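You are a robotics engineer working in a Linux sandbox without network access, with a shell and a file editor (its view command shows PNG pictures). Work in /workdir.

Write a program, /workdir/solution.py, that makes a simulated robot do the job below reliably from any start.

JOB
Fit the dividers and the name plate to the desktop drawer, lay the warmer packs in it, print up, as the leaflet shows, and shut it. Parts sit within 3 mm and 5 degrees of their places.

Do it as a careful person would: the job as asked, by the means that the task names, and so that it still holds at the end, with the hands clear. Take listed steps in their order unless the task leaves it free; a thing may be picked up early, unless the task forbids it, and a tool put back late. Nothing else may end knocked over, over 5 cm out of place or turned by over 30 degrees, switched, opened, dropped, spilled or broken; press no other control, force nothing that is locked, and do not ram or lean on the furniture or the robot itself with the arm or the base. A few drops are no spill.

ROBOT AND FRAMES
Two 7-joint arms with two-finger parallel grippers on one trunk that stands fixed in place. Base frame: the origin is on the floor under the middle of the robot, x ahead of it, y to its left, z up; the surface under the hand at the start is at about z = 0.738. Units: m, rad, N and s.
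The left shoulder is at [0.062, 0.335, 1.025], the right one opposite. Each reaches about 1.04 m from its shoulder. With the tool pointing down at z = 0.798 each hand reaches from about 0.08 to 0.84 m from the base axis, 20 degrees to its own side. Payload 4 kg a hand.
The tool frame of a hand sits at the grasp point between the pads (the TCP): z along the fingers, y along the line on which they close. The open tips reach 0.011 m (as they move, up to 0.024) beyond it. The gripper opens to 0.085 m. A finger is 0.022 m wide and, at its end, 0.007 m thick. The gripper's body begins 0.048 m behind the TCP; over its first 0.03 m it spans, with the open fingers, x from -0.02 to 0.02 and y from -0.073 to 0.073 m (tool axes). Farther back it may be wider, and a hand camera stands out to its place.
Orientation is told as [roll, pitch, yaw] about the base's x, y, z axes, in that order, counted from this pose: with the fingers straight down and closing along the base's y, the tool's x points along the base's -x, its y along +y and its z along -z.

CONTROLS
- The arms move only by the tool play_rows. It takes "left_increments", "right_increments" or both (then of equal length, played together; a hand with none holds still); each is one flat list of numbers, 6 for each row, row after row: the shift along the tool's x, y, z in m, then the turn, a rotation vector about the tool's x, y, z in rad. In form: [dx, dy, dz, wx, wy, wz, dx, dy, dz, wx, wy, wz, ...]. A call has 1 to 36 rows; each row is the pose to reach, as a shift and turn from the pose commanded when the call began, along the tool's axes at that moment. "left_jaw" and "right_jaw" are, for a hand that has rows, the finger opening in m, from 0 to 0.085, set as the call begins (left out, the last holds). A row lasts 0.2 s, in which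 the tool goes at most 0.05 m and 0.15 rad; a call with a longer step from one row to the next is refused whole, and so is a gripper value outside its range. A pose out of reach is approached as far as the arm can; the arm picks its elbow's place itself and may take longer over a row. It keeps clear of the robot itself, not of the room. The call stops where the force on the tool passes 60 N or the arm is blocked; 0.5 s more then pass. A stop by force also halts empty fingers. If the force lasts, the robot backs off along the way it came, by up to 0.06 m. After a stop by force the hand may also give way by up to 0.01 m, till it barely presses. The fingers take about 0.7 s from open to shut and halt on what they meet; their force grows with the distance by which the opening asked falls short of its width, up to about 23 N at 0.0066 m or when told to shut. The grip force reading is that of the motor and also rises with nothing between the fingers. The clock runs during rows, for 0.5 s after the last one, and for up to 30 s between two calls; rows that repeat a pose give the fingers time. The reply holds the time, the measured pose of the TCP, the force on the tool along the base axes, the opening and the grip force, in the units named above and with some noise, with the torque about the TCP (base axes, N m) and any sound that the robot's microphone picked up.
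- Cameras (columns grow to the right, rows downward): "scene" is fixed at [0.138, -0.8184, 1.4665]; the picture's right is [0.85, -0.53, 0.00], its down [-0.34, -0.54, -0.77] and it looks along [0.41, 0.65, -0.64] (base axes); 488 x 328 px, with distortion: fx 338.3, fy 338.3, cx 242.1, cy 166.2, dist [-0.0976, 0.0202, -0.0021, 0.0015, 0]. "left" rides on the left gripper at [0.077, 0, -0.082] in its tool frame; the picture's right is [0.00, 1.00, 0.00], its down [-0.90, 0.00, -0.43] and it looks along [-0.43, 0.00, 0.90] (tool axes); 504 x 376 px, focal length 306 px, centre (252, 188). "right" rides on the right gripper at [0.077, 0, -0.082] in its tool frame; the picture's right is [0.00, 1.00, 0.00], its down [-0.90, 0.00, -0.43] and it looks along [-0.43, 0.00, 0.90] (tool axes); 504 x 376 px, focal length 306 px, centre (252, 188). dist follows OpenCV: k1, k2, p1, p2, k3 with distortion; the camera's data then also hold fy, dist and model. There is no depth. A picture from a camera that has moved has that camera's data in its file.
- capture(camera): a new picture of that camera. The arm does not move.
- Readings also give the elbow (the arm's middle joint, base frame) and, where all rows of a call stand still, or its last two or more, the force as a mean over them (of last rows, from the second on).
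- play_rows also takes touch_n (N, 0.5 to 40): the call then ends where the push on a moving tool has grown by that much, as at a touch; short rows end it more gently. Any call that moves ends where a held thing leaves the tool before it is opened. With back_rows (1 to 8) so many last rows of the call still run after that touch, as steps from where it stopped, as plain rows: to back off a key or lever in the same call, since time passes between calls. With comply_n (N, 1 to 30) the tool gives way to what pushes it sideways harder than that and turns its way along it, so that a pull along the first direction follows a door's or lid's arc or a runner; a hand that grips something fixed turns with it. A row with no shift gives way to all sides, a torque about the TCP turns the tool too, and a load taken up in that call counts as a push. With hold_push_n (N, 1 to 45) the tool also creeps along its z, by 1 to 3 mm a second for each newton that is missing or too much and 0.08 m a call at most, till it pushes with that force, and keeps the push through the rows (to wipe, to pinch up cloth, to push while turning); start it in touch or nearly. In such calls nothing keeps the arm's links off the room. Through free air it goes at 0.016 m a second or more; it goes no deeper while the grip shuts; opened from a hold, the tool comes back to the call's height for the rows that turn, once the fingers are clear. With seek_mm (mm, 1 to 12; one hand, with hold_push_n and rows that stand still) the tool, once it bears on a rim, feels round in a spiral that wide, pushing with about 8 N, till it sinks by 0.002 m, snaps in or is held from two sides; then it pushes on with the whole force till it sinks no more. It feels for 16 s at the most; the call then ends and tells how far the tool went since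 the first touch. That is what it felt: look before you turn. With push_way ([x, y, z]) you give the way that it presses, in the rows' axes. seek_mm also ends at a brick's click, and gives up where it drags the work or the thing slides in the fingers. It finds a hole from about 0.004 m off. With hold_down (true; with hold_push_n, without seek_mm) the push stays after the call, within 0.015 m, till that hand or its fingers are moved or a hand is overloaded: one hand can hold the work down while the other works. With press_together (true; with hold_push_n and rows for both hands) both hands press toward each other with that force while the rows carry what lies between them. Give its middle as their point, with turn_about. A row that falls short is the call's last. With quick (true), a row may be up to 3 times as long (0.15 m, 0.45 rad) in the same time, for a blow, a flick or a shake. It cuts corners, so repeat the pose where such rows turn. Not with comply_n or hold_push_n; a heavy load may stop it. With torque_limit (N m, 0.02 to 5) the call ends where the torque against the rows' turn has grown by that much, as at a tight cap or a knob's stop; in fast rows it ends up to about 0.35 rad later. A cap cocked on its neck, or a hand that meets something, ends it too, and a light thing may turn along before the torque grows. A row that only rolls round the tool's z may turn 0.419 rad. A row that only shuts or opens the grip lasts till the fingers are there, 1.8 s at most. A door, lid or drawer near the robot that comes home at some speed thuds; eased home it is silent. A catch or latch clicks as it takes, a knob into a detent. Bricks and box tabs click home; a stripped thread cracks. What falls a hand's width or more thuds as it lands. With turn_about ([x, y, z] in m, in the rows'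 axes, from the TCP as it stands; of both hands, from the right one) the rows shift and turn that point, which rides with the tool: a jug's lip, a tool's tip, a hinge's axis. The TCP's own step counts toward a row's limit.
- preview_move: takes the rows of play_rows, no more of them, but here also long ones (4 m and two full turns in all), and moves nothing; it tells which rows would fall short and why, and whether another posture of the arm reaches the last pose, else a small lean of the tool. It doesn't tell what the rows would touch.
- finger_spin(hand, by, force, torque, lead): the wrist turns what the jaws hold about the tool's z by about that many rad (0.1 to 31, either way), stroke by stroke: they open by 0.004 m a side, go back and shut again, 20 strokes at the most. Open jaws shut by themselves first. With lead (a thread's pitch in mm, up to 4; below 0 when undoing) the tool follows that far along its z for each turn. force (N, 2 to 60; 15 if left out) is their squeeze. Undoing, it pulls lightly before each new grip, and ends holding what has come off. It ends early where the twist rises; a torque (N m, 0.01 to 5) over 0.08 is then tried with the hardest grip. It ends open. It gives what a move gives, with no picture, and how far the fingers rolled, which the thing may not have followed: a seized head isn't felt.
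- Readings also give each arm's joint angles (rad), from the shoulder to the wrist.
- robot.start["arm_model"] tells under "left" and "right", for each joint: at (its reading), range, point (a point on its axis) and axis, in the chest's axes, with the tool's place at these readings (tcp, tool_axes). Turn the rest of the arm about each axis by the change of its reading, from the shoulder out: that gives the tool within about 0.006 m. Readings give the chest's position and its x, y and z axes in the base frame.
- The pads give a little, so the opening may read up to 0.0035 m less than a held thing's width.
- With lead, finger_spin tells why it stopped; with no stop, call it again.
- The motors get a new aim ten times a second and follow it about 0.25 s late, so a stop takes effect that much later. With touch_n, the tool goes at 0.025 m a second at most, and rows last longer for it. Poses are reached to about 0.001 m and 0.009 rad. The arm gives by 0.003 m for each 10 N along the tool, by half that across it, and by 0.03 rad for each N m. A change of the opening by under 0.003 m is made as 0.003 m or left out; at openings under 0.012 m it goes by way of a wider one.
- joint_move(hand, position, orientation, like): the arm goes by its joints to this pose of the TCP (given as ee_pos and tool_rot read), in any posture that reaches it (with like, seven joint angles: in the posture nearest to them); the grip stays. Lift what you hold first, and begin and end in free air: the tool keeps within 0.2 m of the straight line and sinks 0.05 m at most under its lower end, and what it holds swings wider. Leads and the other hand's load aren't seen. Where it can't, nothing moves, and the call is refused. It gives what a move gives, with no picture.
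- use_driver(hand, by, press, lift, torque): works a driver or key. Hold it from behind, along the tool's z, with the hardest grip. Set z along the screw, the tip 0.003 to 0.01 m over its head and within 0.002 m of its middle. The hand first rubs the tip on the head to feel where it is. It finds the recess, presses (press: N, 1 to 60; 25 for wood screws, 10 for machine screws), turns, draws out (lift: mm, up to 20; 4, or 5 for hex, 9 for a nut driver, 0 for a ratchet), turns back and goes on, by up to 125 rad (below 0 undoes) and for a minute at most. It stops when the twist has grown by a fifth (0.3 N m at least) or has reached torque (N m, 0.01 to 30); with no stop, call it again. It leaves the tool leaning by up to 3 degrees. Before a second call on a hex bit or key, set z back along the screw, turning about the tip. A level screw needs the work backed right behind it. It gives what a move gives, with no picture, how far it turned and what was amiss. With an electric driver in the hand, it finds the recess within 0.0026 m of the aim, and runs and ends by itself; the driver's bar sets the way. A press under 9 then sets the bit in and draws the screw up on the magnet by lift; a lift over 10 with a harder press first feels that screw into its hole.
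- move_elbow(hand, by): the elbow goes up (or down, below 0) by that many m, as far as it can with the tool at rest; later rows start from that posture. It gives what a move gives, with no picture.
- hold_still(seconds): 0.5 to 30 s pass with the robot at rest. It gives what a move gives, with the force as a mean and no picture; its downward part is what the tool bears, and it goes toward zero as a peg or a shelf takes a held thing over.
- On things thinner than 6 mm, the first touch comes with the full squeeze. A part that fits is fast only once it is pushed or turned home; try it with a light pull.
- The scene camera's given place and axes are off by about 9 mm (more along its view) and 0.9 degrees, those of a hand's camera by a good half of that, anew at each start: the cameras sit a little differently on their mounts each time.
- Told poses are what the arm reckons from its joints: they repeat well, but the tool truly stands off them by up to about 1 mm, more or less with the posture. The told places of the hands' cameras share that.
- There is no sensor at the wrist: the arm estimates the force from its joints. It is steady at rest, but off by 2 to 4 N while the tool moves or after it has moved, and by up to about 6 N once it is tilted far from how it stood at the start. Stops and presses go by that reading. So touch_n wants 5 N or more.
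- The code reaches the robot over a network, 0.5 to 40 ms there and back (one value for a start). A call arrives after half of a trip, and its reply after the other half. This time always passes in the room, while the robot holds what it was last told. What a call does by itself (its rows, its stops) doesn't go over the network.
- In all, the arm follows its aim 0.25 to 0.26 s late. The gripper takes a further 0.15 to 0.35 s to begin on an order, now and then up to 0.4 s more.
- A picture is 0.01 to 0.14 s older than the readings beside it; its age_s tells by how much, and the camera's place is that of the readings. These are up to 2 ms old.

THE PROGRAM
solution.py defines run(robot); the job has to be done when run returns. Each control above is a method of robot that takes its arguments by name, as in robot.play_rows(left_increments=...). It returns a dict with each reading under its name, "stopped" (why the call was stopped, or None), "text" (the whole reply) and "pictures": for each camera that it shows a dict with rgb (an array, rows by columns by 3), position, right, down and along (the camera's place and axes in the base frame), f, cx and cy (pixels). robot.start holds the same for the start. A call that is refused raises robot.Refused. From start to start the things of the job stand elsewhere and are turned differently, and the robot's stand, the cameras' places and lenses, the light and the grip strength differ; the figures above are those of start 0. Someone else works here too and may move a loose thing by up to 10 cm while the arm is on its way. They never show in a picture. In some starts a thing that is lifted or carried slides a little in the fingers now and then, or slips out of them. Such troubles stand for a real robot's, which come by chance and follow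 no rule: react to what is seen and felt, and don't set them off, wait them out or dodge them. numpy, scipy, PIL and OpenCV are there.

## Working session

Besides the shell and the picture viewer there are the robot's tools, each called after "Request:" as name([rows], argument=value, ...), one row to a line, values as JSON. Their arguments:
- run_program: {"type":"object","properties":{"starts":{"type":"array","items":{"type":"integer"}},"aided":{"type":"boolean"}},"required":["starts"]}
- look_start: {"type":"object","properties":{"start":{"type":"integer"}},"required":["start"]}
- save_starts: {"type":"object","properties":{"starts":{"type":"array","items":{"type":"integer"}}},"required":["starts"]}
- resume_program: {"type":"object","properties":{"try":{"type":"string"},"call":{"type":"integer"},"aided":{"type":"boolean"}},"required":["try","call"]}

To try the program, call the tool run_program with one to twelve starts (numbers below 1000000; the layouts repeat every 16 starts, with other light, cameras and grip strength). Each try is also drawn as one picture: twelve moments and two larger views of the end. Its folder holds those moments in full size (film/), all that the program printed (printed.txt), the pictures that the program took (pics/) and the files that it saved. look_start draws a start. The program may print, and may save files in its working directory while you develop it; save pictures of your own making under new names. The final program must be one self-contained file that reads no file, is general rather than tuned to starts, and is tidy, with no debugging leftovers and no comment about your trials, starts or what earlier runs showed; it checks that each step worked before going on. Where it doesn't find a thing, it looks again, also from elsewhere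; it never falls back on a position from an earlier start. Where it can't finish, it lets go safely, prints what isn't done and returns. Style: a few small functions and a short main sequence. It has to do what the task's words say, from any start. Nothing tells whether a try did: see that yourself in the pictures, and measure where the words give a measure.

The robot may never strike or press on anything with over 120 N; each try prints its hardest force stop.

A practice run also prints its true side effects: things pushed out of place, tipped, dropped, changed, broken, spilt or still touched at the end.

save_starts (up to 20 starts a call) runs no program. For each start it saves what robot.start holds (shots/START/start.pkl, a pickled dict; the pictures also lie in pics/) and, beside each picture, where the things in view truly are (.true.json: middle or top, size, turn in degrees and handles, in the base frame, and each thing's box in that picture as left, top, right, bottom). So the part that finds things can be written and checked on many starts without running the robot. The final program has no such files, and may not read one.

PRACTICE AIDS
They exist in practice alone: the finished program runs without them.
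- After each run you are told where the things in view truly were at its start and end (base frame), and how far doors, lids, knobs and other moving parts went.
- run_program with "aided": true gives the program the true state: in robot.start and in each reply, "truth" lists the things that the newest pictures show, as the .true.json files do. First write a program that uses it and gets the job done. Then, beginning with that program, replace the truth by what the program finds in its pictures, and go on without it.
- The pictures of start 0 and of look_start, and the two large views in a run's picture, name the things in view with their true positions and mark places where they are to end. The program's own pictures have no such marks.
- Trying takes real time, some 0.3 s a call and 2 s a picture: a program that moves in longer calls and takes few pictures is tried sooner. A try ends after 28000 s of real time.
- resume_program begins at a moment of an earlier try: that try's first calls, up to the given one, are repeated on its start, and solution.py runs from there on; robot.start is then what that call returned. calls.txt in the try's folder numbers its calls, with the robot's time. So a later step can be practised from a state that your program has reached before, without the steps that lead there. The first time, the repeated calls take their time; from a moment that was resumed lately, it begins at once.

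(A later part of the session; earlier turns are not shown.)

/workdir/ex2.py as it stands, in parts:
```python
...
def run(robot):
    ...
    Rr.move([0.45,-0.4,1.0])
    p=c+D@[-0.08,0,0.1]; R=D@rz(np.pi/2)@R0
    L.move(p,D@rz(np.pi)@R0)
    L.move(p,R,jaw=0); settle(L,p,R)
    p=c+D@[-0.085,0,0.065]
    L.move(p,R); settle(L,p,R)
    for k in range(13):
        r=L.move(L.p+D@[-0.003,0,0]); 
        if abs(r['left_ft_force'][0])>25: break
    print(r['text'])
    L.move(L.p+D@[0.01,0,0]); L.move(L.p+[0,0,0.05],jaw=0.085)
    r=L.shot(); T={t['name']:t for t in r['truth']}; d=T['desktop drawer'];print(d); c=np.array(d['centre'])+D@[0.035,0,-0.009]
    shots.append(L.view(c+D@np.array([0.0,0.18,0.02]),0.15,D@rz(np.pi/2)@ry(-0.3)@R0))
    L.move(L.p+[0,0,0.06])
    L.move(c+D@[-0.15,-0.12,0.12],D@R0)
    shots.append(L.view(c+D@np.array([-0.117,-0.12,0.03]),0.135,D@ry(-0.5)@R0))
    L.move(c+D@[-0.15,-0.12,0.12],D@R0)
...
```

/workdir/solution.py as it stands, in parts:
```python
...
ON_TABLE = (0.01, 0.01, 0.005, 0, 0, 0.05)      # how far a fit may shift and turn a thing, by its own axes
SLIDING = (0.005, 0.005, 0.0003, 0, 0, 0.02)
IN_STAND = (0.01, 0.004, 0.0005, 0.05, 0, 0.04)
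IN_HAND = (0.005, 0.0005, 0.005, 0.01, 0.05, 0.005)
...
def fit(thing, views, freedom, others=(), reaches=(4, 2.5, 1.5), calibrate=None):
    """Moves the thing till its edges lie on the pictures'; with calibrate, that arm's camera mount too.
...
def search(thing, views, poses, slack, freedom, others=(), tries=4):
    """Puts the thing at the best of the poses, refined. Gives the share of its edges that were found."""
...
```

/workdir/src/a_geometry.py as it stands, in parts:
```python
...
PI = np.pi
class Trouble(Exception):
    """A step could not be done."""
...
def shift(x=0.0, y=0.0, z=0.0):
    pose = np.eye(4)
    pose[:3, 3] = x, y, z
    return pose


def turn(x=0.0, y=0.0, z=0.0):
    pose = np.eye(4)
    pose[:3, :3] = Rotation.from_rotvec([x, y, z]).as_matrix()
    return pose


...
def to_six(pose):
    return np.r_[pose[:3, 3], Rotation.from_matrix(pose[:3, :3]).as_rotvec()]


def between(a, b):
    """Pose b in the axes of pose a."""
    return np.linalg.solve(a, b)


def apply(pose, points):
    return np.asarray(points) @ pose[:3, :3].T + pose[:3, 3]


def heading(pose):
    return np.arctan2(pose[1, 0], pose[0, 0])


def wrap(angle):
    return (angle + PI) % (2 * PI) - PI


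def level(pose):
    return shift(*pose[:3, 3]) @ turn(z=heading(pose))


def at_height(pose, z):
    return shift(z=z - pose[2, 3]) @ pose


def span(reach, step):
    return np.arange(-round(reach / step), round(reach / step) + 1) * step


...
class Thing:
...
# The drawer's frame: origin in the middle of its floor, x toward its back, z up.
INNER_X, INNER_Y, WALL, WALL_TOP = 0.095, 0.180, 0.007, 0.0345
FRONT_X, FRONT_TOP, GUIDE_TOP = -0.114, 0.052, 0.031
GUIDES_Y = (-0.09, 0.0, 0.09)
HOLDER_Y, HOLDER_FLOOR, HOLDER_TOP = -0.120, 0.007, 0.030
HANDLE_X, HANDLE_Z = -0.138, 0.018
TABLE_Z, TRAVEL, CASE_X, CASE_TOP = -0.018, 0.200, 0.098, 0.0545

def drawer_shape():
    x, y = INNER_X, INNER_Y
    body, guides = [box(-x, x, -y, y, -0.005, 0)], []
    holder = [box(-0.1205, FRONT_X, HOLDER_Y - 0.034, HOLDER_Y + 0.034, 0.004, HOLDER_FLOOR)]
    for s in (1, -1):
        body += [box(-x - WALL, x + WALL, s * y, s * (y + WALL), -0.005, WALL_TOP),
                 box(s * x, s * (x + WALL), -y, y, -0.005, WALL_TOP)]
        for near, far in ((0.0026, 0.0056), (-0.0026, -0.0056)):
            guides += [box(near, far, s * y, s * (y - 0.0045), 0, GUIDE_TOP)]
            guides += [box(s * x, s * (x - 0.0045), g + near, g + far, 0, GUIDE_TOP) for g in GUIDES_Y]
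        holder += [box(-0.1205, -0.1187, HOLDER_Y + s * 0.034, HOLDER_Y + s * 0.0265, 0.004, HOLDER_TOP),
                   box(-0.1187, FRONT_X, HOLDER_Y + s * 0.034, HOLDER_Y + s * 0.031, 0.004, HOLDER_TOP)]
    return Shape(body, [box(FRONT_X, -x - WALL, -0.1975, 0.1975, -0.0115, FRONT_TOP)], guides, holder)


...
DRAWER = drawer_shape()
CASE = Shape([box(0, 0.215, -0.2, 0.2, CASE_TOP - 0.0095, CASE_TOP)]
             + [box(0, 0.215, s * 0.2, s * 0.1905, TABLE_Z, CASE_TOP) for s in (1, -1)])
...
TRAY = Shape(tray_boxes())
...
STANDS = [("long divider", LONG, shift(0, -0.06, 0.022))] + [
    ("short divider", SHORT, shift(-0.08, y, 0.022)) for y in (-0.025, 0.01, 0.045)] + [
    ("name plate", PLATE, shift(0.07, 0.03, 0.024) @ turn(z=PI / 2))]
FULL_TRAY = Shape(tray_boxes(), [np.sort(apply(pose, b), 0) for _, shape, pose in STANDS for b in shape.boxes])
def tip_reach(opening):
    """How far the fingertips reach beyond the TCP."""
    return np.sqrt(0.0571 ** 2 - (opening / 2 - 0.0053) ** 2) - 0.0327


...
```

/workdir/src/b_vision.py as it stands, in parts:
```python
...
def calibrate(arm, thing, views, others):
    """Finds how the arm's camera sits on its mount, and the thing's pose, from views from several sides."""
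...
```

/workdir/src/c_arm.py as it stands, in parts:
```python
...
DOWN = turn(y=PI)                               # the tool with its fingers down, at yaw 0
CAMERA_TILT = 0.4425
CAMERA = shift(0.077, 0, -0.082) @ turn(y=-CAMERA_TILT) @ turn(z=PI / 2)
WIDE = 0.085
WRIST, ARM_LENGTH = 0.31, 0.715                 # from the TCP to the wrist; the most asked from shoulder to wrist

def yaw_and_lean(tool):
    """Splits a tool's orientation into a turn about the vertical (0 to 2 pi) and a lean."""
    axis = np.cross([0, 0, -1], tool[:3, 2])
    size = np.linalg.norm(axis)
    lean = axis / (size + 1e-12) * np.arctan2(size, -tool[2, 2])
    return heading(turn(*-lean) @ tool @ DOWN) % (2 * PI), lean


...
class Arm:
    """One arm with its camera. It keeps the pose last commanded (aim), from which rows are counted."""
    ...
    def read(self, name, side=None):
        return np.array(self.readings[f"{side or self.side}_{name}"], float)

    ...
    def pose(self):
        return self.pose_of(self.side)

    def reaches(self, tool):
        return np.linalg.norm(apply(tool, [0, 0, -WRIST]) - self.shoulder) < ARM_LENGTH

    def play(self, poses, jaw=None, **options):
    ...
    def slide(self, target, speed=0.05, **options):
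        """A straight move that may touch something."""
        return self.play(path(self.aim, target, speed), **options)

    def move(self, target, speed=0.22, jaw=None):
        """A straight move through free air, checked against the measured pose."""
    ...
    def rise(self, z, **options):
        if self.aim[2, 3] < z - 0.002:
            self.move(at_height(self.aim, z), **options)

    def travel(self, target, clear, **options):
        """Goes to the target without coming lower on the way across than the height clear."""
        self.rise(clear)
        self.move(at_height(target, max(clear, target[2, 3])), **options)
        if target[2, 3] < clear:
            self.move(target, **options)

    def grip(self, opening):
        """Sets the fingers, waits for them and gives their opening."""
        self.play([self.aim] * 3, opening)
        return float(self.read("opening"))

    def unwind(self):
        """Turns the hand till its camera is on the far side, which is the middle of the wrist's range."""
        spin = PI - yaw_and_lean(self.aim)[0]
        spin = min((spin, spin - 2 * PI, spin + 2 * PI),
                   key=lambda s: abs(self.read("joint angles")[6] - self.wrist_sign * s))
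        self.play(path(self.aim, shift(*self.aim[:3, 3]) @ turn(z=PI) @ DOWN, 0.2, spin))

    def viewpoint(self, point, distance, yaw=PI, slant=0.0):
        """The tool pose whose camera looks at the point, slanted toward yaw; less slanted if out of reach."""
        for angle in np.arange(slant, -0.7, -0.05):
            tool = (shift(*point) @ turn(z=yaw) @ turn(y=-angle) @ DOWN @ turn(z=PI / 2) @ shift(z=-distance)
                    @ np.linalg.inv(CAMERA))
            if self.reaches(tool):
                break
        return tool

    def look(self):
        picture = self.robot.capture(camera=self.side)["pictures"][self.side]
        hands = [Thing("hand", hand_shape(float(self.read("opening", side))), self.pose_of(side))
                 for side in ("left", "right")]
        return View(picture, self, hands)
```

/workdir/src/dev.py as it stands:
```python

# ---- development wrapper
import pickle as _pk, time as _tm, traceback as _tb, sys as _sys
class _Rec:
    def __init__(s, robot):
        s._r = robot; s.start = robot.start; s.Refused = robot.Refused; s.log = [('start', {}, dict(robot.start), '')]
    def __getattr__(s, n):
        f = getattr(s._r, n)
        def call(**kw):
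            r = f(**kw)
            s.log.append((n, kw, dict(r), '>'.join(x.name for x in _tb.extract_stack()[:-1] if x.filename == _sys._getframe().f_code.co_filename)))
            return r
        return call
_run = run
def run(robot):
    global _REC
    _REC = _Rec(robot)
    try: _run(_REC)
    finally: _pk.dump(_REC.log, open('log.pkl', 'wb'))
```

View /workdir/my/a.png

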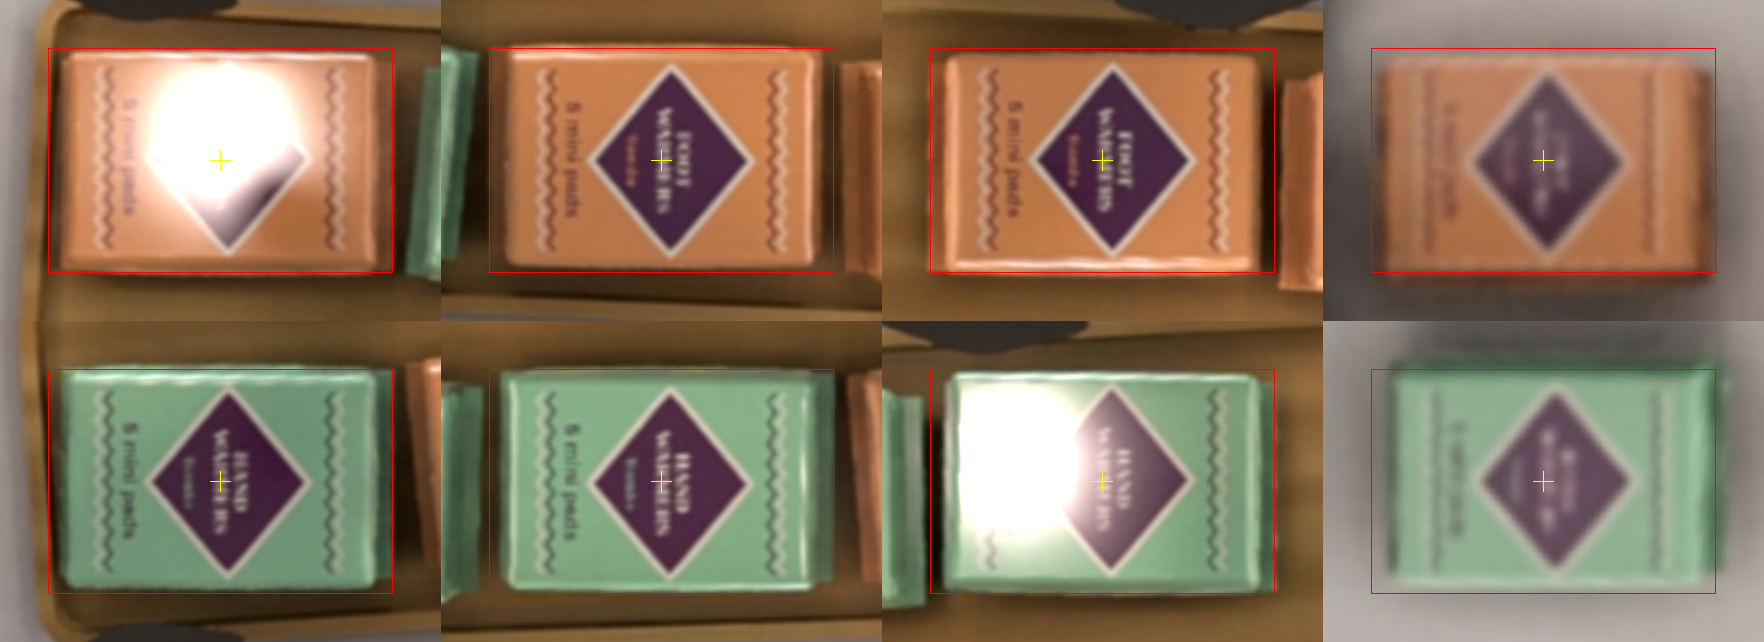

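```bash
cd /workdir && python3 - <<'EOF'
s=open('src/a_geometry.py').read()
s=s.replace("= 0.095, 0.180, 0.007, 0.0345","= 0.0953, 0.1803, 0.0068, 0.034").replace("-0.114, 0.052, 0.031","-0.114, 0.0535, 0.031").replace("(-0.09, 0.0, 0.09)","(-0.0907, 0.0, 0.0907)")
s=s.replace("-0.018, 0.200, 0.098, 0.0545","-0.017, 0.200, 0.098, 0.055").replace("-0.1975, 0.1975, -0.0115","-0.1975, 0.1975, -0.013").replace("((0.0026, 0.0056), (-0.0026, -0.0056))","((0.0024, 0.0059), (-0.0024, -0.0059))")
open('src/a_geometry.py','w').write(s)
s=open('src/c_arm.py').read()
a=s.index('    def viewpoint'); b=s.index('    def look')
s=s[:a]+'''    def viewpoint(self, point, distance, yaw=PI, slant=0.0):
        """The tool pose whose camera looks at the point, slanted toward yaw; leant over if out of reach."""
        facing = turn(z=yaw) @ turn(y=-slant) @ DOWN @ turn(z=PI / 2) @ shift(z=-distance) @ np.linalg.inv(CAMERA)
        for lean in np.arange(0, 0.9, 0.04):
            tool = self.leant(shift(*point) @ facing, point, lean)
            if self.reaches(tool, 0.01):
                break
        return tool

'''+s[b:]
s=s.replace('''    def reaches(self, tool):
        return np.linalg.norm(apply(tool, [0, 0, -WRIST]) - self.shoulder) < ARM_LENGTH
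''','''    def reaches(self, tool, spare=0.0):
        return 0.28 < np.linalg.norm(apply(tool, [0, 0, -WRIST]) - self.shoulder) < ARM_LENGTH - spare

    def leant(self, tool, point, angle):
        """The tool pose, tipped about the point so that the wrist comes nearer to the shoulder."""
        axis = np.cross(np.subtract(point, self.shoulder), [0, 0, 1])
        return shift(*point) @ turn(*(angle * axis / np.linalg.norm(axis))) @ np.linalg.inv(shift(*point)) @ tool
''').replace("0.31, 0.715 ","0.31, 0.722 ")
open('src/c_arm.py','w').write(s)
EOF
cat > src/d_job.py <<'EOF'
# ---------------------------------------------------------------- the drawer

class Bench:
    """The two arms, and what is known of the things before them."""

    def __init__(self, robot):
        readings = dict(robot.start)
        self.left, self.right = Arm(robot, "left", readings), Arm(robot, "right", readings)
        self.drawer, self.case = Thing("drawer", DRAWER, None), Thing("case", CASE, None)
        self.tray = Thing("tray", TRAY, None)
        self.waiting, self.fitted = [], []

    def height(self, z):
        """The height in the base frame of a level in the drawer's frame."""
        return self.drawer.pose[2, 3] + z

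    @property
    def opening(self):
        return between(self.drawer.pose, self.case.pose)[0, 3] - CASE_X + TRAVEL

    def contents(self):
        """The case and all that has been put in the drawer, where they now are."""
        return [self.case] + [Thing(t.name, t.shape, self.drawer.pose @ t.pose) for t in self.fitted]

    def view_drawer(self, arm, point, distance, yaw=PI, slant=0.0):
        arm.travel(arm.viewpoint(apply(self.drawer.pose, point), distance, heading(self.drawer.pose) + yaw, slant),
                   self.height(0.11))
        return arm.look()


def park(arm):
    arm.rise(arm.shoulder[2] - 0.08)
    arm.move(shift(0.45, 1.3 * arm.shoulder[1], arm.shoulder[2]) @ turn(z=PI) @ DOWN)


def find_drawer(bench):
    arm, drawer, case = bench.left, bench.drawer, bench.case
    for x, y in ((0.55, 0.03), (0.5, -0.1), (0.5, 0.2), (0.62, 0.0)):
        drawer.pose = shift(x, y, 0.756)
        arm.move(arm.viewpoint(drawer.pose[:3, 3], 0.45))
        view = arm.look()
        case.pose = drawer.pose @ shift(CASE_X - 0.04)
        share = search(drawer, [view], (0.12, 0.2, 0.01, 0, 0, 0.5), ON_TABLE, [case])
        note("drawer", share, drawer.pose)
        if share > 0.55:
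            case.pose = drawer.pose @ shift(CASE_X - 0.07)
            search(case, [view], (0.08, 0, 0, 0, 0, 0), ALONG_X)
            return view
    raise Trouble("the drawer is not to be seen")


def calibrate_on_drawer(bench, arm, views):
    """Looks at the drawer from several sides, which tells both its place and the camera's on the hand."""
    near = 0.05 * np.sign(arm.shoulder[1])
    for farther in (0.0, 0.04):
        views = views + [bench.view_drawer(arm, (-0.015, y, 0.02), distance + farther, yaw, slant)
                         for y, distance, yaw, slant in ((0, 0.31, PI, -0.4), (0, 0.28, PI, 0.35),
                                                         (near - 0.09, 0.25, 1.5 * PI, CAMERA_TILT),
                                                         (near + 0.09, 0.25, 0.5 * PI, CAMERA_TILT))]
        slid = between(bench.drawer.pose, bench.case.pose)
        share = calibrate(arm, bench.drawer, views, [bench.case])
        bench.case.pose = bench.drawer.pose @ slid
        fit(bench.case, views, ALONG_X, [bench.drawer])
        note("calibrated", arm.side, share, arm.mount, bench.drawer.pose, bench.opening)
        if share > 0.6:
            return
    raise Trouble(f"the {arm.side} camera's views of the drawer do not agree")


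def measure_drawer(bench, view, others=()):
    """Brings the drawer's pose up to date from one view."""
    slid = Thing("drawer", DRAWER, bench.drawer.pose)
    share = search(slid, [view], (0.008, 0.003, 0, 0, 0, 0), SLIDING, bench.contents() + list(others))
    note("measure drawer", view.arm.side, share, between(bench.drawer.pose, slid.pose))
    if share > 0.4:
        bench.drawer.pose = slid.pose
    return share > 0.4


def fingertips(bench, x, y, z):
    """The tool pose that puts the shut fingers' tips at this point of the drawer's frame."""
    return bench.drawer.pose @ shift(x, y, z + tip_reach(0)) @ turn(z=PI) @ DOWN


def pull_open(bench):
    """Draws the drawer out to its stop, so that the guides at its back are clear of the case."""
    arm = bench.left
    for _ in range(4):
        missing = TRAVEL - bench.opening
        if missing < 0.0012:
            return
        contact = fingertips(bench, -INNER_X - WALL + 0.011, 0.045, 0.042)
        arm.travel(contact @ shift(0.006), bench.height(0.11), jaw=0)
        arm.slide(contact @ shift(-missing - 0.001), 0.03)
        for _ in range(12):
            pulled, force = -between(contact, arm.pose)[0, 3], np.linalg.norm(arm.read("ft_force")[:2])
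            note("pull", pulled, missing, force)
            if pulled > missing - 0.001 and force > 8 or pulled > missing + 0.002 or force > 45:
                break
            arm.slide(arm.aim @ shift(-0.0015), 0.02)
        arm.slide(arm.pose @ shift(0.006), 0.03)
        arm.rise(bench.height(0.11))
        arm.grip(WIDE)
        bench.drawer.pose = bench.drawer.pose @ shift(-min(pulled, missing))
        view = bench.view_drawer(arm, (0, 0, 0.02), 0.3, slant=-0.1)
        measure_drawer(bench, view)
        fit(bench.case, [view], ALONG_X, [bench.drawer])
        note("opening", bench.opening)
    raise Trouble("the drawer does not come fully open")


# ---------------------------------------------------------------- dividers and name plate

def find_parts(bench):
    arm, tray = bench.left, Thing("tray", FULL_TRAY, None)
    for x, y in ((0.08, 0.35), (0.0, 0.45), (0.2, 0.4)):
        tray.pose = bench.drawer.pose @ shift(x, y, TABLE_Z)
        view = bench.view_drawer(arm, (x - 0.02, y, 0), 0.48)
        share = search(tray, [view], (0.2, 0.15, 0, 0, 0, 0.5), ON_TABLE)
        note("tray", share, tray.pose)
        if share > 0.6:
            bench.tray.pose = tray.pose = at_height(tray.pose, bench.height(TABLE_Z))
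            bench.waiting = [Thing(name, shape, tray.pose @ stand) for name, shape, stand in STANDS]
            return
    raise Trouble("the divider tray is not to be seen")


def plan_grasp(arm, pose, seat, points, opening):
    """Chooses how to hold a thing so that the arm reaches both it and its seat, leaning as little as can be.

    The fingertips go to one of the points (thing's frame) and close along its y. Gives the tool's pose in
    the thing's frame, the tool's pose for picking, and the seat, turned end for end where that is handier.
    """
    plans = []
    for point, flip, swap, pitch, lean in itertools.product(points, (0, PI), (0, PI), span(0.6, 0.05), np.arange(0, 0.3, 0.03)):
        hold = shift(*point) @ shift(z=0.011 * abs(np.sin(pitch))) @ turn(y=pitch) @ turn(z=flip) @ DOWN @ shift(z=-tip_reach(opening))
        pick, place = arm.leant(pose @ hold, apply(pose, point), lean), seat @ turn(z=swap) @ hold
        if all(arm.reaches(shift(z=up) @ tool) for tool in (pick, place) for up in (0, 0.07)):
            twist = max(abs(wrap(yaw_and_lean(tool)[0] - PI - np.arctan2(*(tool[:2, 3] - arm.shoulder[:2])[::-1])))
                        for tool in (pick, place))
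            plans.append((abs(pitch) + 4 * lean + max(twist - 1.2, 0) + between(hold, np.eye(4))[0, 3], hold, pick, swap))
    if not plans:
        raise Trouble("it is out of reach")
    return min(plans, key=lambda plan: plan[0])[1:]


def watch(bench, seat):
    """Sets the right camera where it sees the seat from the front and the side."""
    arm = bench.right
    point = apply(bench.drawer.pose, seat[:3, 3] + [0, 0, 0.04])
    arm.travel(arm.viewpoint(point, 0.39, heading(bench.drawer.pose) + 1.05, 0.85), bench.height(0.2))


def side_view(bench, others=()):
    """A picture of the watching camera, with its place made to agree with the drawer's known pose."""
    view, seen = bench.right.look(), Thing("drawer", DRAWER, bench.drawer.pose)
    share = fit(seen, [view], (0.002, 0.002, 0.002, 0.003, 0.003, 0.004), bench.contents() + list(others), (3, 2, 1.5))
    note("side", share, between(bench.drawer.pose, seen.pose))
    view.told = bench.drawer.pose @ np.linalg.inv(seen.pose) @ view.told
    return view


EOF
cat >> src/dev.py <<'EOF'
def note(*a):
    def f(x):
        if isinstance(x, np.ndarray) and x.shape == (4, 4): return '[' + ' '.join('%.1f' % v for v in to_six(x) * 1000) + ']'
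        if isinstance(x, np.ndarray): return '(' + ' '.join('%.3g' % v for v in x.ravel()) + ')'
        return '%.4g' % x if isinstance(x, (float, np.floating)) else str(x)
    s = '%d ' % len(_REC.log) + ' '.join(f(x) for x in a)
    open('notes.txt', 'a').write(s + '\n')
EOF
cat > ex5.py <<'EOF'
def run(robot):
    b=Bench(robot); L,R=b.left,b.right
    L.unwind(); R.unwind(); park(R)
    calibrate_on_drawer(b,L,[find_drawer(b)])
    pull_open(b)
    find_parts(b); park(L)
    keep=b.drawer.pose,b.case.pose
    calibrate_on_drawer(b,R,[]); b.drawer.pose,b.case.pose=keep
    seats=[shift(0,0,0.016)@turn(z=PI/2)]+[shift(0,y,0.016) for y in GUIDES_Y]
    for k,seat in enumerate(seats[:2]):
        part=b.waiting.pop(0)
        watch(b,seat)
        pts=[(0,0,-0.003)] if k==0 else [(0.019,0,-0.003),(-0.019,0,-0.003)]
        L.travel(L.viewpoint(part.pose[:3,3],0.33 if k==0 else 0.22,heading(part.pose)+PI,0.1),b.height(0.13),jaw=WIDE)
        v=L.look(); p0=part.pose
        sh=search(part,[v],(0.012,0.008,0,0,0,0.03),IN_STAND,b.waiting+[b.tray]); note('part',sh,between(p0,part.pose))
        hold,pick,swap=plan_grasp(L,level(part.pose),b.drawer.pose@seat,pts,0.004); seat=seat@turn(z=swap)
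        L.move(shift(z=0.035)@pick,jaw=0.02); L.move(pick,0.06)
        note('grip',L.grip(0),L.read('grasp_force'),L.read('ft_force'))
        inhand=np.linalg.inv(hold)
        L.move(shift(z=0.03)@pick,0.05)
        L.travel(b.drawer.pose@shift(z=0.062)@seat@hold,b.height(0.115),speed=0.12)
        part.pose=L.pose@inhand
        v=L.look(); measure_drawer(b,v,[part]); w=side_view(b,[part])
        sh=search(part,[v,w],(0.01,0,0.01,0,0.1,0),IN_HAND,[b.drawer]+b.contents()); note('inhand',sh,between(L.pose@inhand,part.pose))
        hold=between(part.pose,L.pose)
        def at(h,x=0,y=0): return b.drawer.pose@shift(z=h)@seat@shift(x,y)@hold
        for x,y in [(0,0),(0,0.0012),(0,-0.0012),(0,0.002),(0,-0.002),(0.0012,0),(-0.0012,0),(0.002,0),(0,0)]:
            L.slide(at(0.04,x,y)); note('TRY',x,y)
            for h in (0.036,0.033,0.031,0.029,0.027,0.024,0.02):
                L.slide(at(h,x,y)); note('  ',h,between(b.drawer.pose@seat,L.pose@np.linalg.inv(hold)),(b.drawer.pose@seat)[:3,:3].T@L.read('ft_force'),(b.drawer.pose@seat)[:3,:3].T@L.read('torque'))
                if L.read('ft_force')[2]>8: break
            part.pose=L.pose@np.linalg.inv(hold); p0=part.pose; w=side_view(b,[part])
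            sh=search(part,[w],(0.003,0,0.01,0,0.1,0),IN_HAND,[b.drawer]+b.contents()); note('  inhand',sh,between(p0,part.pose))
            if np.abs(to_six(between(p0,part.pose))[4])>0.015:
                hold=between(part.pose,L.pose)
            L.slide(shift(z=0.02)@L.aim)
        for h in (0.03,0.018,0.015,0.012,0.006,0.002,0,-0.001,-0.002):
            L.slide(at(h)); note('  ',h,between(b.drawer.pose@seat,L.pose@np.linalg.inv(hold)),L.read('ft_force'))
            if L.read('ft_force')[2]>10: break
        L.grip(0.015); L.slide(shift(z=0.06)@L.aim); L.look()
EOF
cat src/[a-d]_*.py ex5.py src/dev.py > solution.py
```

```text
(no output)
```

Request:
run_program(starts=[7], aided=true)

```text
start 7: the program crashed; ended at 16 s after 5 calls; force stops 0; side effects: none; picture: runs/009_start7/film.png
truly, at the start (base frame, m): long divider middle [0.586, 0.401, 0.764], turned 11.0 degrees; short divider middle [0.501, 0.42, 0.764], turned 11.0 degrees; short divider middle [0.495, 0.455, 0.764], turned 11.0 degrees; short divider middle [0.489, 0.489, 0.764], turned 11.0 degrees; name plate middle [0.639, 0.502, 0.766], turned -79.0 degrees; foot warmer pack middle [0.504, -0.173, 0.758], turned -82.0 degrees; foot warmer pack middle [0.604, -0.251, 0.758], turned -83.0 degrees; foot warmer pack middle [0.696, -0.243, 0.758], turned 98.0 degrees; foot warmer pack middle [0.779, -0.146, 0.758], turned -81.0 degrees; hand warmer pack middle [0.513, -0.26, 0.758], turned -89.0 degrees; hand warmer pack middle [0.596, -0.164, 0.758], turned 93.0 degrees; hand warmer pack middle [0.687, -0.155, 0.758], turned -88.0 degrees; hand warmer pack middle [0.787, -0.234, 0.758], turned -87.0 degrees; desktop drawer middle [0.555, 0.117, 0.77],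 slid to 0.1763 (shut 0.0, open 0.2); divider tray middle [0.575, 0.459, 0.751], turned -79.0 degrees; desktop drawer unit middle [0.771, 0.139, 0.778], turned -84.0 degrees
truly, at the end (base frame, m): long divider middle [0.586, 0.401, 0.764], turned 11.0 degrees; short divider middle [0.501, 0.42, 0.764], turned 11.0 degrees; short divider middle [0.495, 0.455, 0.764], turned 11.0 degrees; short divider middle [0.489, 0.489, 0.764], turned 11.0 degrees; name plate middle [0.639, 0.502, 0.766], turned -79.0 degrees; foot warmer pack middle [0.504, -0.173, 0.758], turned -82.0 degrees; foot warmer pack middle [0.604, -0.251, 0.758], turned -83.0 degrees; foot warmer pack middle [0.696, -0.243, 0.758], turned 98.0 degrees; foot warmer pack middle [0.779, -0.146, 0.758], turned -81.0 degrees; hand warmer pack middle [0.513, -0.26, 0.758], turned -89.0 degrees; hand warmer pack middle [0.596, -0.164, 0.758], turned 93.0 degrees; hand warmer pack middle [0.687, -0.155, 0.758], turned -88.0 degrees; hand warmer pack middle [0.787, -0.234, 0.758], turned -87.0 degrees; desktop drawer middle [0.555, 0.117, 0.77], slid to 0.1763 (shut 0.0, open 0.2); warmer tray middle [0.646, -0.203, 0.747], turned -85.0 degrees; desktop drawer unit middle [0.771, 0.139, 0.778], turned -84.0 degrees
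truly, parts that move: desktop drawer slides from 0 (shut) to 200 (open) mm: 176.3 at the start, 176.3 to 176.3 on the way, 176.3 at the end
Traceback (most recent call last):
  File "solution.py", line 760, in run
    try: _run(_REC)
         ~~~~^^^^^^
  File "solution.py", line 705, in run
    calibrate_on_drawer(b,L,[find_drawer(b)])
                             ~~~~~~~~~~~^^^
  File "solution.py", line 586, in find_drawer
    search(case, [view], (0.08, 0, 0, 0, 0, 0), ALONG_X)
                                                ^^^^^^^
NameError: name 'ALONG_X' is not defined
```

```bash
cd /workdir; cat runs/009_start7/notes.txt | head -112
```

```text
6 drawer 0.8052 [586.6 127.9 766.5 0.0 0.0 105.9]
```

```bash
cd /workdir && ls && ls src runs && cat src/a_geometry.py
```

```text
ex1.py
ex2.py
ex3.py
ex4.py
ex5.py
lib_motion.py
man.py
meas.py
mont.py
my
pics
rep.py
runs
shots
solution.py
src
start0
t1.py
t2.py
tru.py
runs:
002_start1
003_start7
005_start4
006_start7
007_start7
008_start0
008_start15
008_start8
008_start9
009_start7

src:
a_geometry.py
b_vision.py
c_arm.py
d_job.py
dev.py
"""Fits the dividers and the name plate to the desktop drawer, fills it with the warmer packs and shuts it.

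The order is the leaflet's: long divider, short dividers, foot packs (back row), hand packs (front row),
name plate, shut. Things are measured by fitting models of their edges to the hand cameras' pictures.
Poses are 4 x 4 matrices in the base frame; lengths are in m, angles in rad.
"""
import functools
import itertools

import cv2
import numpy as np
from scipy.optimize import least_squares
from scipy.spatial.transform import Rotation

PI = np.pi


class Trouble(Exception):
    """A step could not be done."""


# ---------------------------------------------------------------- poses

def shift(x=0.0, y=0.0, z=0.0):
    pose = np.eye(4)
    pose[:3, 3] = x, y, z
    return pose


def turn(x=0.0, y=0.0, z=0.0):
    pose = np.eye(4)
    pose[:3, :3] = Rotation.from_rotvec([x, y, z]).as_matrix()
    return pose


def from_six(six):
    """The pose, or poses, of a shift and a rotation vector."""
    six = np.asarray(six, float)
    pose = np.zeros(six.shape[:-1] + (4, 4))
    pose[..., :3, :3], pose[..., :3, 3], pose[..., 3, 3] = Rotation.from_rotvec(six[..., 3:]).as_matrix(), six[..., :3], 1
    return pose


def to_six(pose):
    return np.r_[pose[:3, 3], Rotation.from_matrix(pose[:3, :3]).as_rotvec()]


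def between(a, b):
    """Pose b in the axes of pose a."""
    return np.linalg.solve(a, b)


def apply(pose, points):
    return np.asarray(points) @ pose[:3, :3].T + pose[:3, 3]


def heading(pose):
    return np.arctan2(pose[1, 0], pose[0, 0])


def wrap(angle):
    return (angle + PI) % (2 * PI) - PI


def level(pose):
    return shift(*pose[:3, 3]) @ turn(z=heading(pose))


def at_height(pose, z):
    return shift(z=z - pose[2, 3]) @ pose


def span(reach, step):
    return np.arange(-round(reach / step), round(reach / step) + 1) * step


# ---------------------------------------------------------------- shapes

def box(x0, x1, y0, y1, z0, z1):
    return np.sort([[x0, y0, z0], [x1, y1, z1]], axis=0)


def box_edges(groups, step):
    """Points and directions along the real edges of a body made of boxes; each group is of one material."""
    boxes = np.array([b for group in groups for b in group])
    material = np.array([i + 1 for i, group in enumerate(groups) for _ in group])
    points, directions = [], []
    for (low, high), axis, corner in itertools.product(boxes, range(3), ((0, 0), (0, 1), (1, 0), (1, 1))):
        count = max(1, round((high[axis] - low[axis]) / step))
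        across = [k for k in range(3) if k != axis]
        share = np.zeros((count, 3))
        share[:, axis], share[:, across] = (np.arange(count) + 0.5) / count, corner
        line = low + share * (high - low)
        around = []
        for side in ((1, 1), (1, -1), (-1, -1), (-1, 1)):
            probe = (line + 2e-5 * np.array(side) @ np.eye(3)[across])[:, None]
            around.append((((probe > boxes[:, 0]) & (probe < boxes[:, 1])).all(2) * material).max(1))
        a, b, c, d = around
        real = ~((a == b) & (c == d) | (a == d) & (b == c)) & (np.min(around, 0) == 0)
        points += list(line[real])
        directions += [np.eye(3)[axis]] * real.sum()
    return np.array(points), np.array(directions)


class Shape:
    """Solid boxes, which hide what is behind them, and points on the edges that show in a picture."""

    def __init__(self, *groups, step=0.003, edges=None):
        self.boxes = np.array([b for group in groups for b in group])
        self.half = self.boxes[:, 1].max(0)
        self.step = step
        self.points, self.directions = box_edges(groups, step) if edges is None else edges


class Thing:
    def __init__(self, name, shape, pose):
        self.name, self.shape, self.pose = name, shape, pose


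NO_EDGES = (np.zeros((0, 3)), np.zeros((0, 3)))

# The drawer's frame: origin in the middle of its floor, x toward its back, z up.
INNER_X, INNER_Y, WALL, WALL_TOP = 0.0953, 0.1803, 0.0068, 0.034
FRONT_X, FRONT_TOP, GUIDE_TOP = -0.114, 0.0535, 0.031
GUIDES_Y = (-0.0907, 0.0, 0.0907)
HOLDER_Y, HOLDER_FLOOR, HOLDER_TOP = -0.120, 0.007, 0.030
HANDLE_X, HANDLE_Z = -0.138, 0.018
TABLE_Z, TRAVEL, CASE_X, CASE_TOP = -0.017, 0.200, 0.098, 0.055


def drawer_shape():
    x, y = INNER_X, INNER_Y
    body, guides = [box(-x, x, -y, y, -0.005, 0)], []
    holder = [box(-0.1205, FRONT_X, HOLDER_Y - 0.034, HOLDER_Y + 0.034, 0.004, HOLDER_FLOOR)]
    for s in (1, -1):
        body += [box(-x - WALL, x + WALL, s * y, s * (y + WALL), -0.005, WALL_TOP),
                 box(s * x, s * (x + WALL), -y, y, -0.005, WALL_TOP)]
        for near, far in ((0.0024, 0.0059), (-0.0024, -0.0059)):
            guides += [box(near, far, s * y, s * (y - 0.0045), 0, GUIDE_TOP)]
            guides += [box(s * x, s * (x - 0.0045), g + near, g + far, 0, GUIDE_TOP) for g in GUIDES_Y]
        holder += [box(-0.1205, -0.1187, HOLDER_Y + s * 0.034, HOLDER_Y + s * 0.0265, 0.004, HOLDER_TOP),
                   box(-0.1187, FRONT_X, HOLDER_Y + s * 0.034, HOLDER_Y + s * 0.031, 0.004, HOLDER_TOP)]
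    return Shape(body, [box(FRONT_X, -x - WALL, -0.1975, 0.1975, -0.013, FRONT_TOP)], guides, holder)


def divider_boxes(length, slots, side):
    """A divider about its middle, with slots of half its height in its upper (1) or lower (-1) side."""
    cuts = [-length / 2] + [s + d for s in slots for d in (-0.0026, 0.0026)] + [length / 2]
    return [box(-length / 2, length / 2, -0.002, 0.002, 0, -side * 0.016)] + [
        box(a, b, -0.002, 0.002, 0, side * 0.016) for a, b in zip(cuts[::2], cuts[1::2])]


def tray_boxes():
    """A tray about the middle of its foot."""
    x, y, rim = 0.1925, 0.09, 0.005
    return [box(-x, x, -y, y, 0, TRAY_FLOOR)] + [b for s in (1, -1) for b in (
        box(-x, x, s * y, s * (y - rim), 0, 0.01), box(s * x, s * (x - rim), -y, y, 0, 0.01))]


TRAY_FLOOR = 0.006
DRAWER = drawer_shape()
CASE = Shape([box(0, 0.215, -0.2, 0.2, CASE_TOP - 0.0095, CASE_TOP)]
             + [box(0, 0.215, s * 0.2, s * 0.1905, TABLE_Z, CASE_TOP) for s in (1, -1)])
LONG = Shape(divider_boxes(0.359, GUIDES_Y, 1), step=0.002)
SHORT = Shape(divider_boxes(0.189, [0.0], -1), step=0.002)
PLATE = Shape([box(-0.03, 0.03, -0.0015, 0.0015, -0.018, 0.018)], step=0.001)
TRAY = Shape(tray_boxes())

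# The stands of the divider tray, in the tray's frame.
STANDS = [("long divider", LONG, shift(0, -0.06, 0.022))] + [
    ("short divider", SHORT, shift(-0.08, y, 0.022)) for y in (-0.025, 0.01, 0.045)] + [
    ("name plate", PLATE, shift(0.07, 0.03, 0.024) @ turn(z=PI / 2))]
FULL_TRAY = Shape(tray_boxes(), [np.sort(apply(pose, b), 0) for _, shape, pose in STANDS for b in shape.boxes])


def tip_reach(opening):
    """How far the fingertips reach beyond the TCP."""
    return np.sqrt(0.0571 ** 2 - (opening / 2 - 0.0053) ** 2) - 0.0327


def hand_shape(opening):
    inner, tip = opening / 2, tip_reach(opening)
    fingers = [b for s in (1, -1) for b in (
        box(-0.014, 0.014, s * (inner - 0.002), s * (inner + 0.016), tip - 0.04, tip + 0.003),
        box(-0.022, 0.022, s * (inner - 0.002), s * 0.075, -0.07, tip - 0.034))]
    return Shape(fingers + [box(-0.04, 0.04, -0.06, 0.06, -0.3, -0.05)], edges=NO_EDGES)
```

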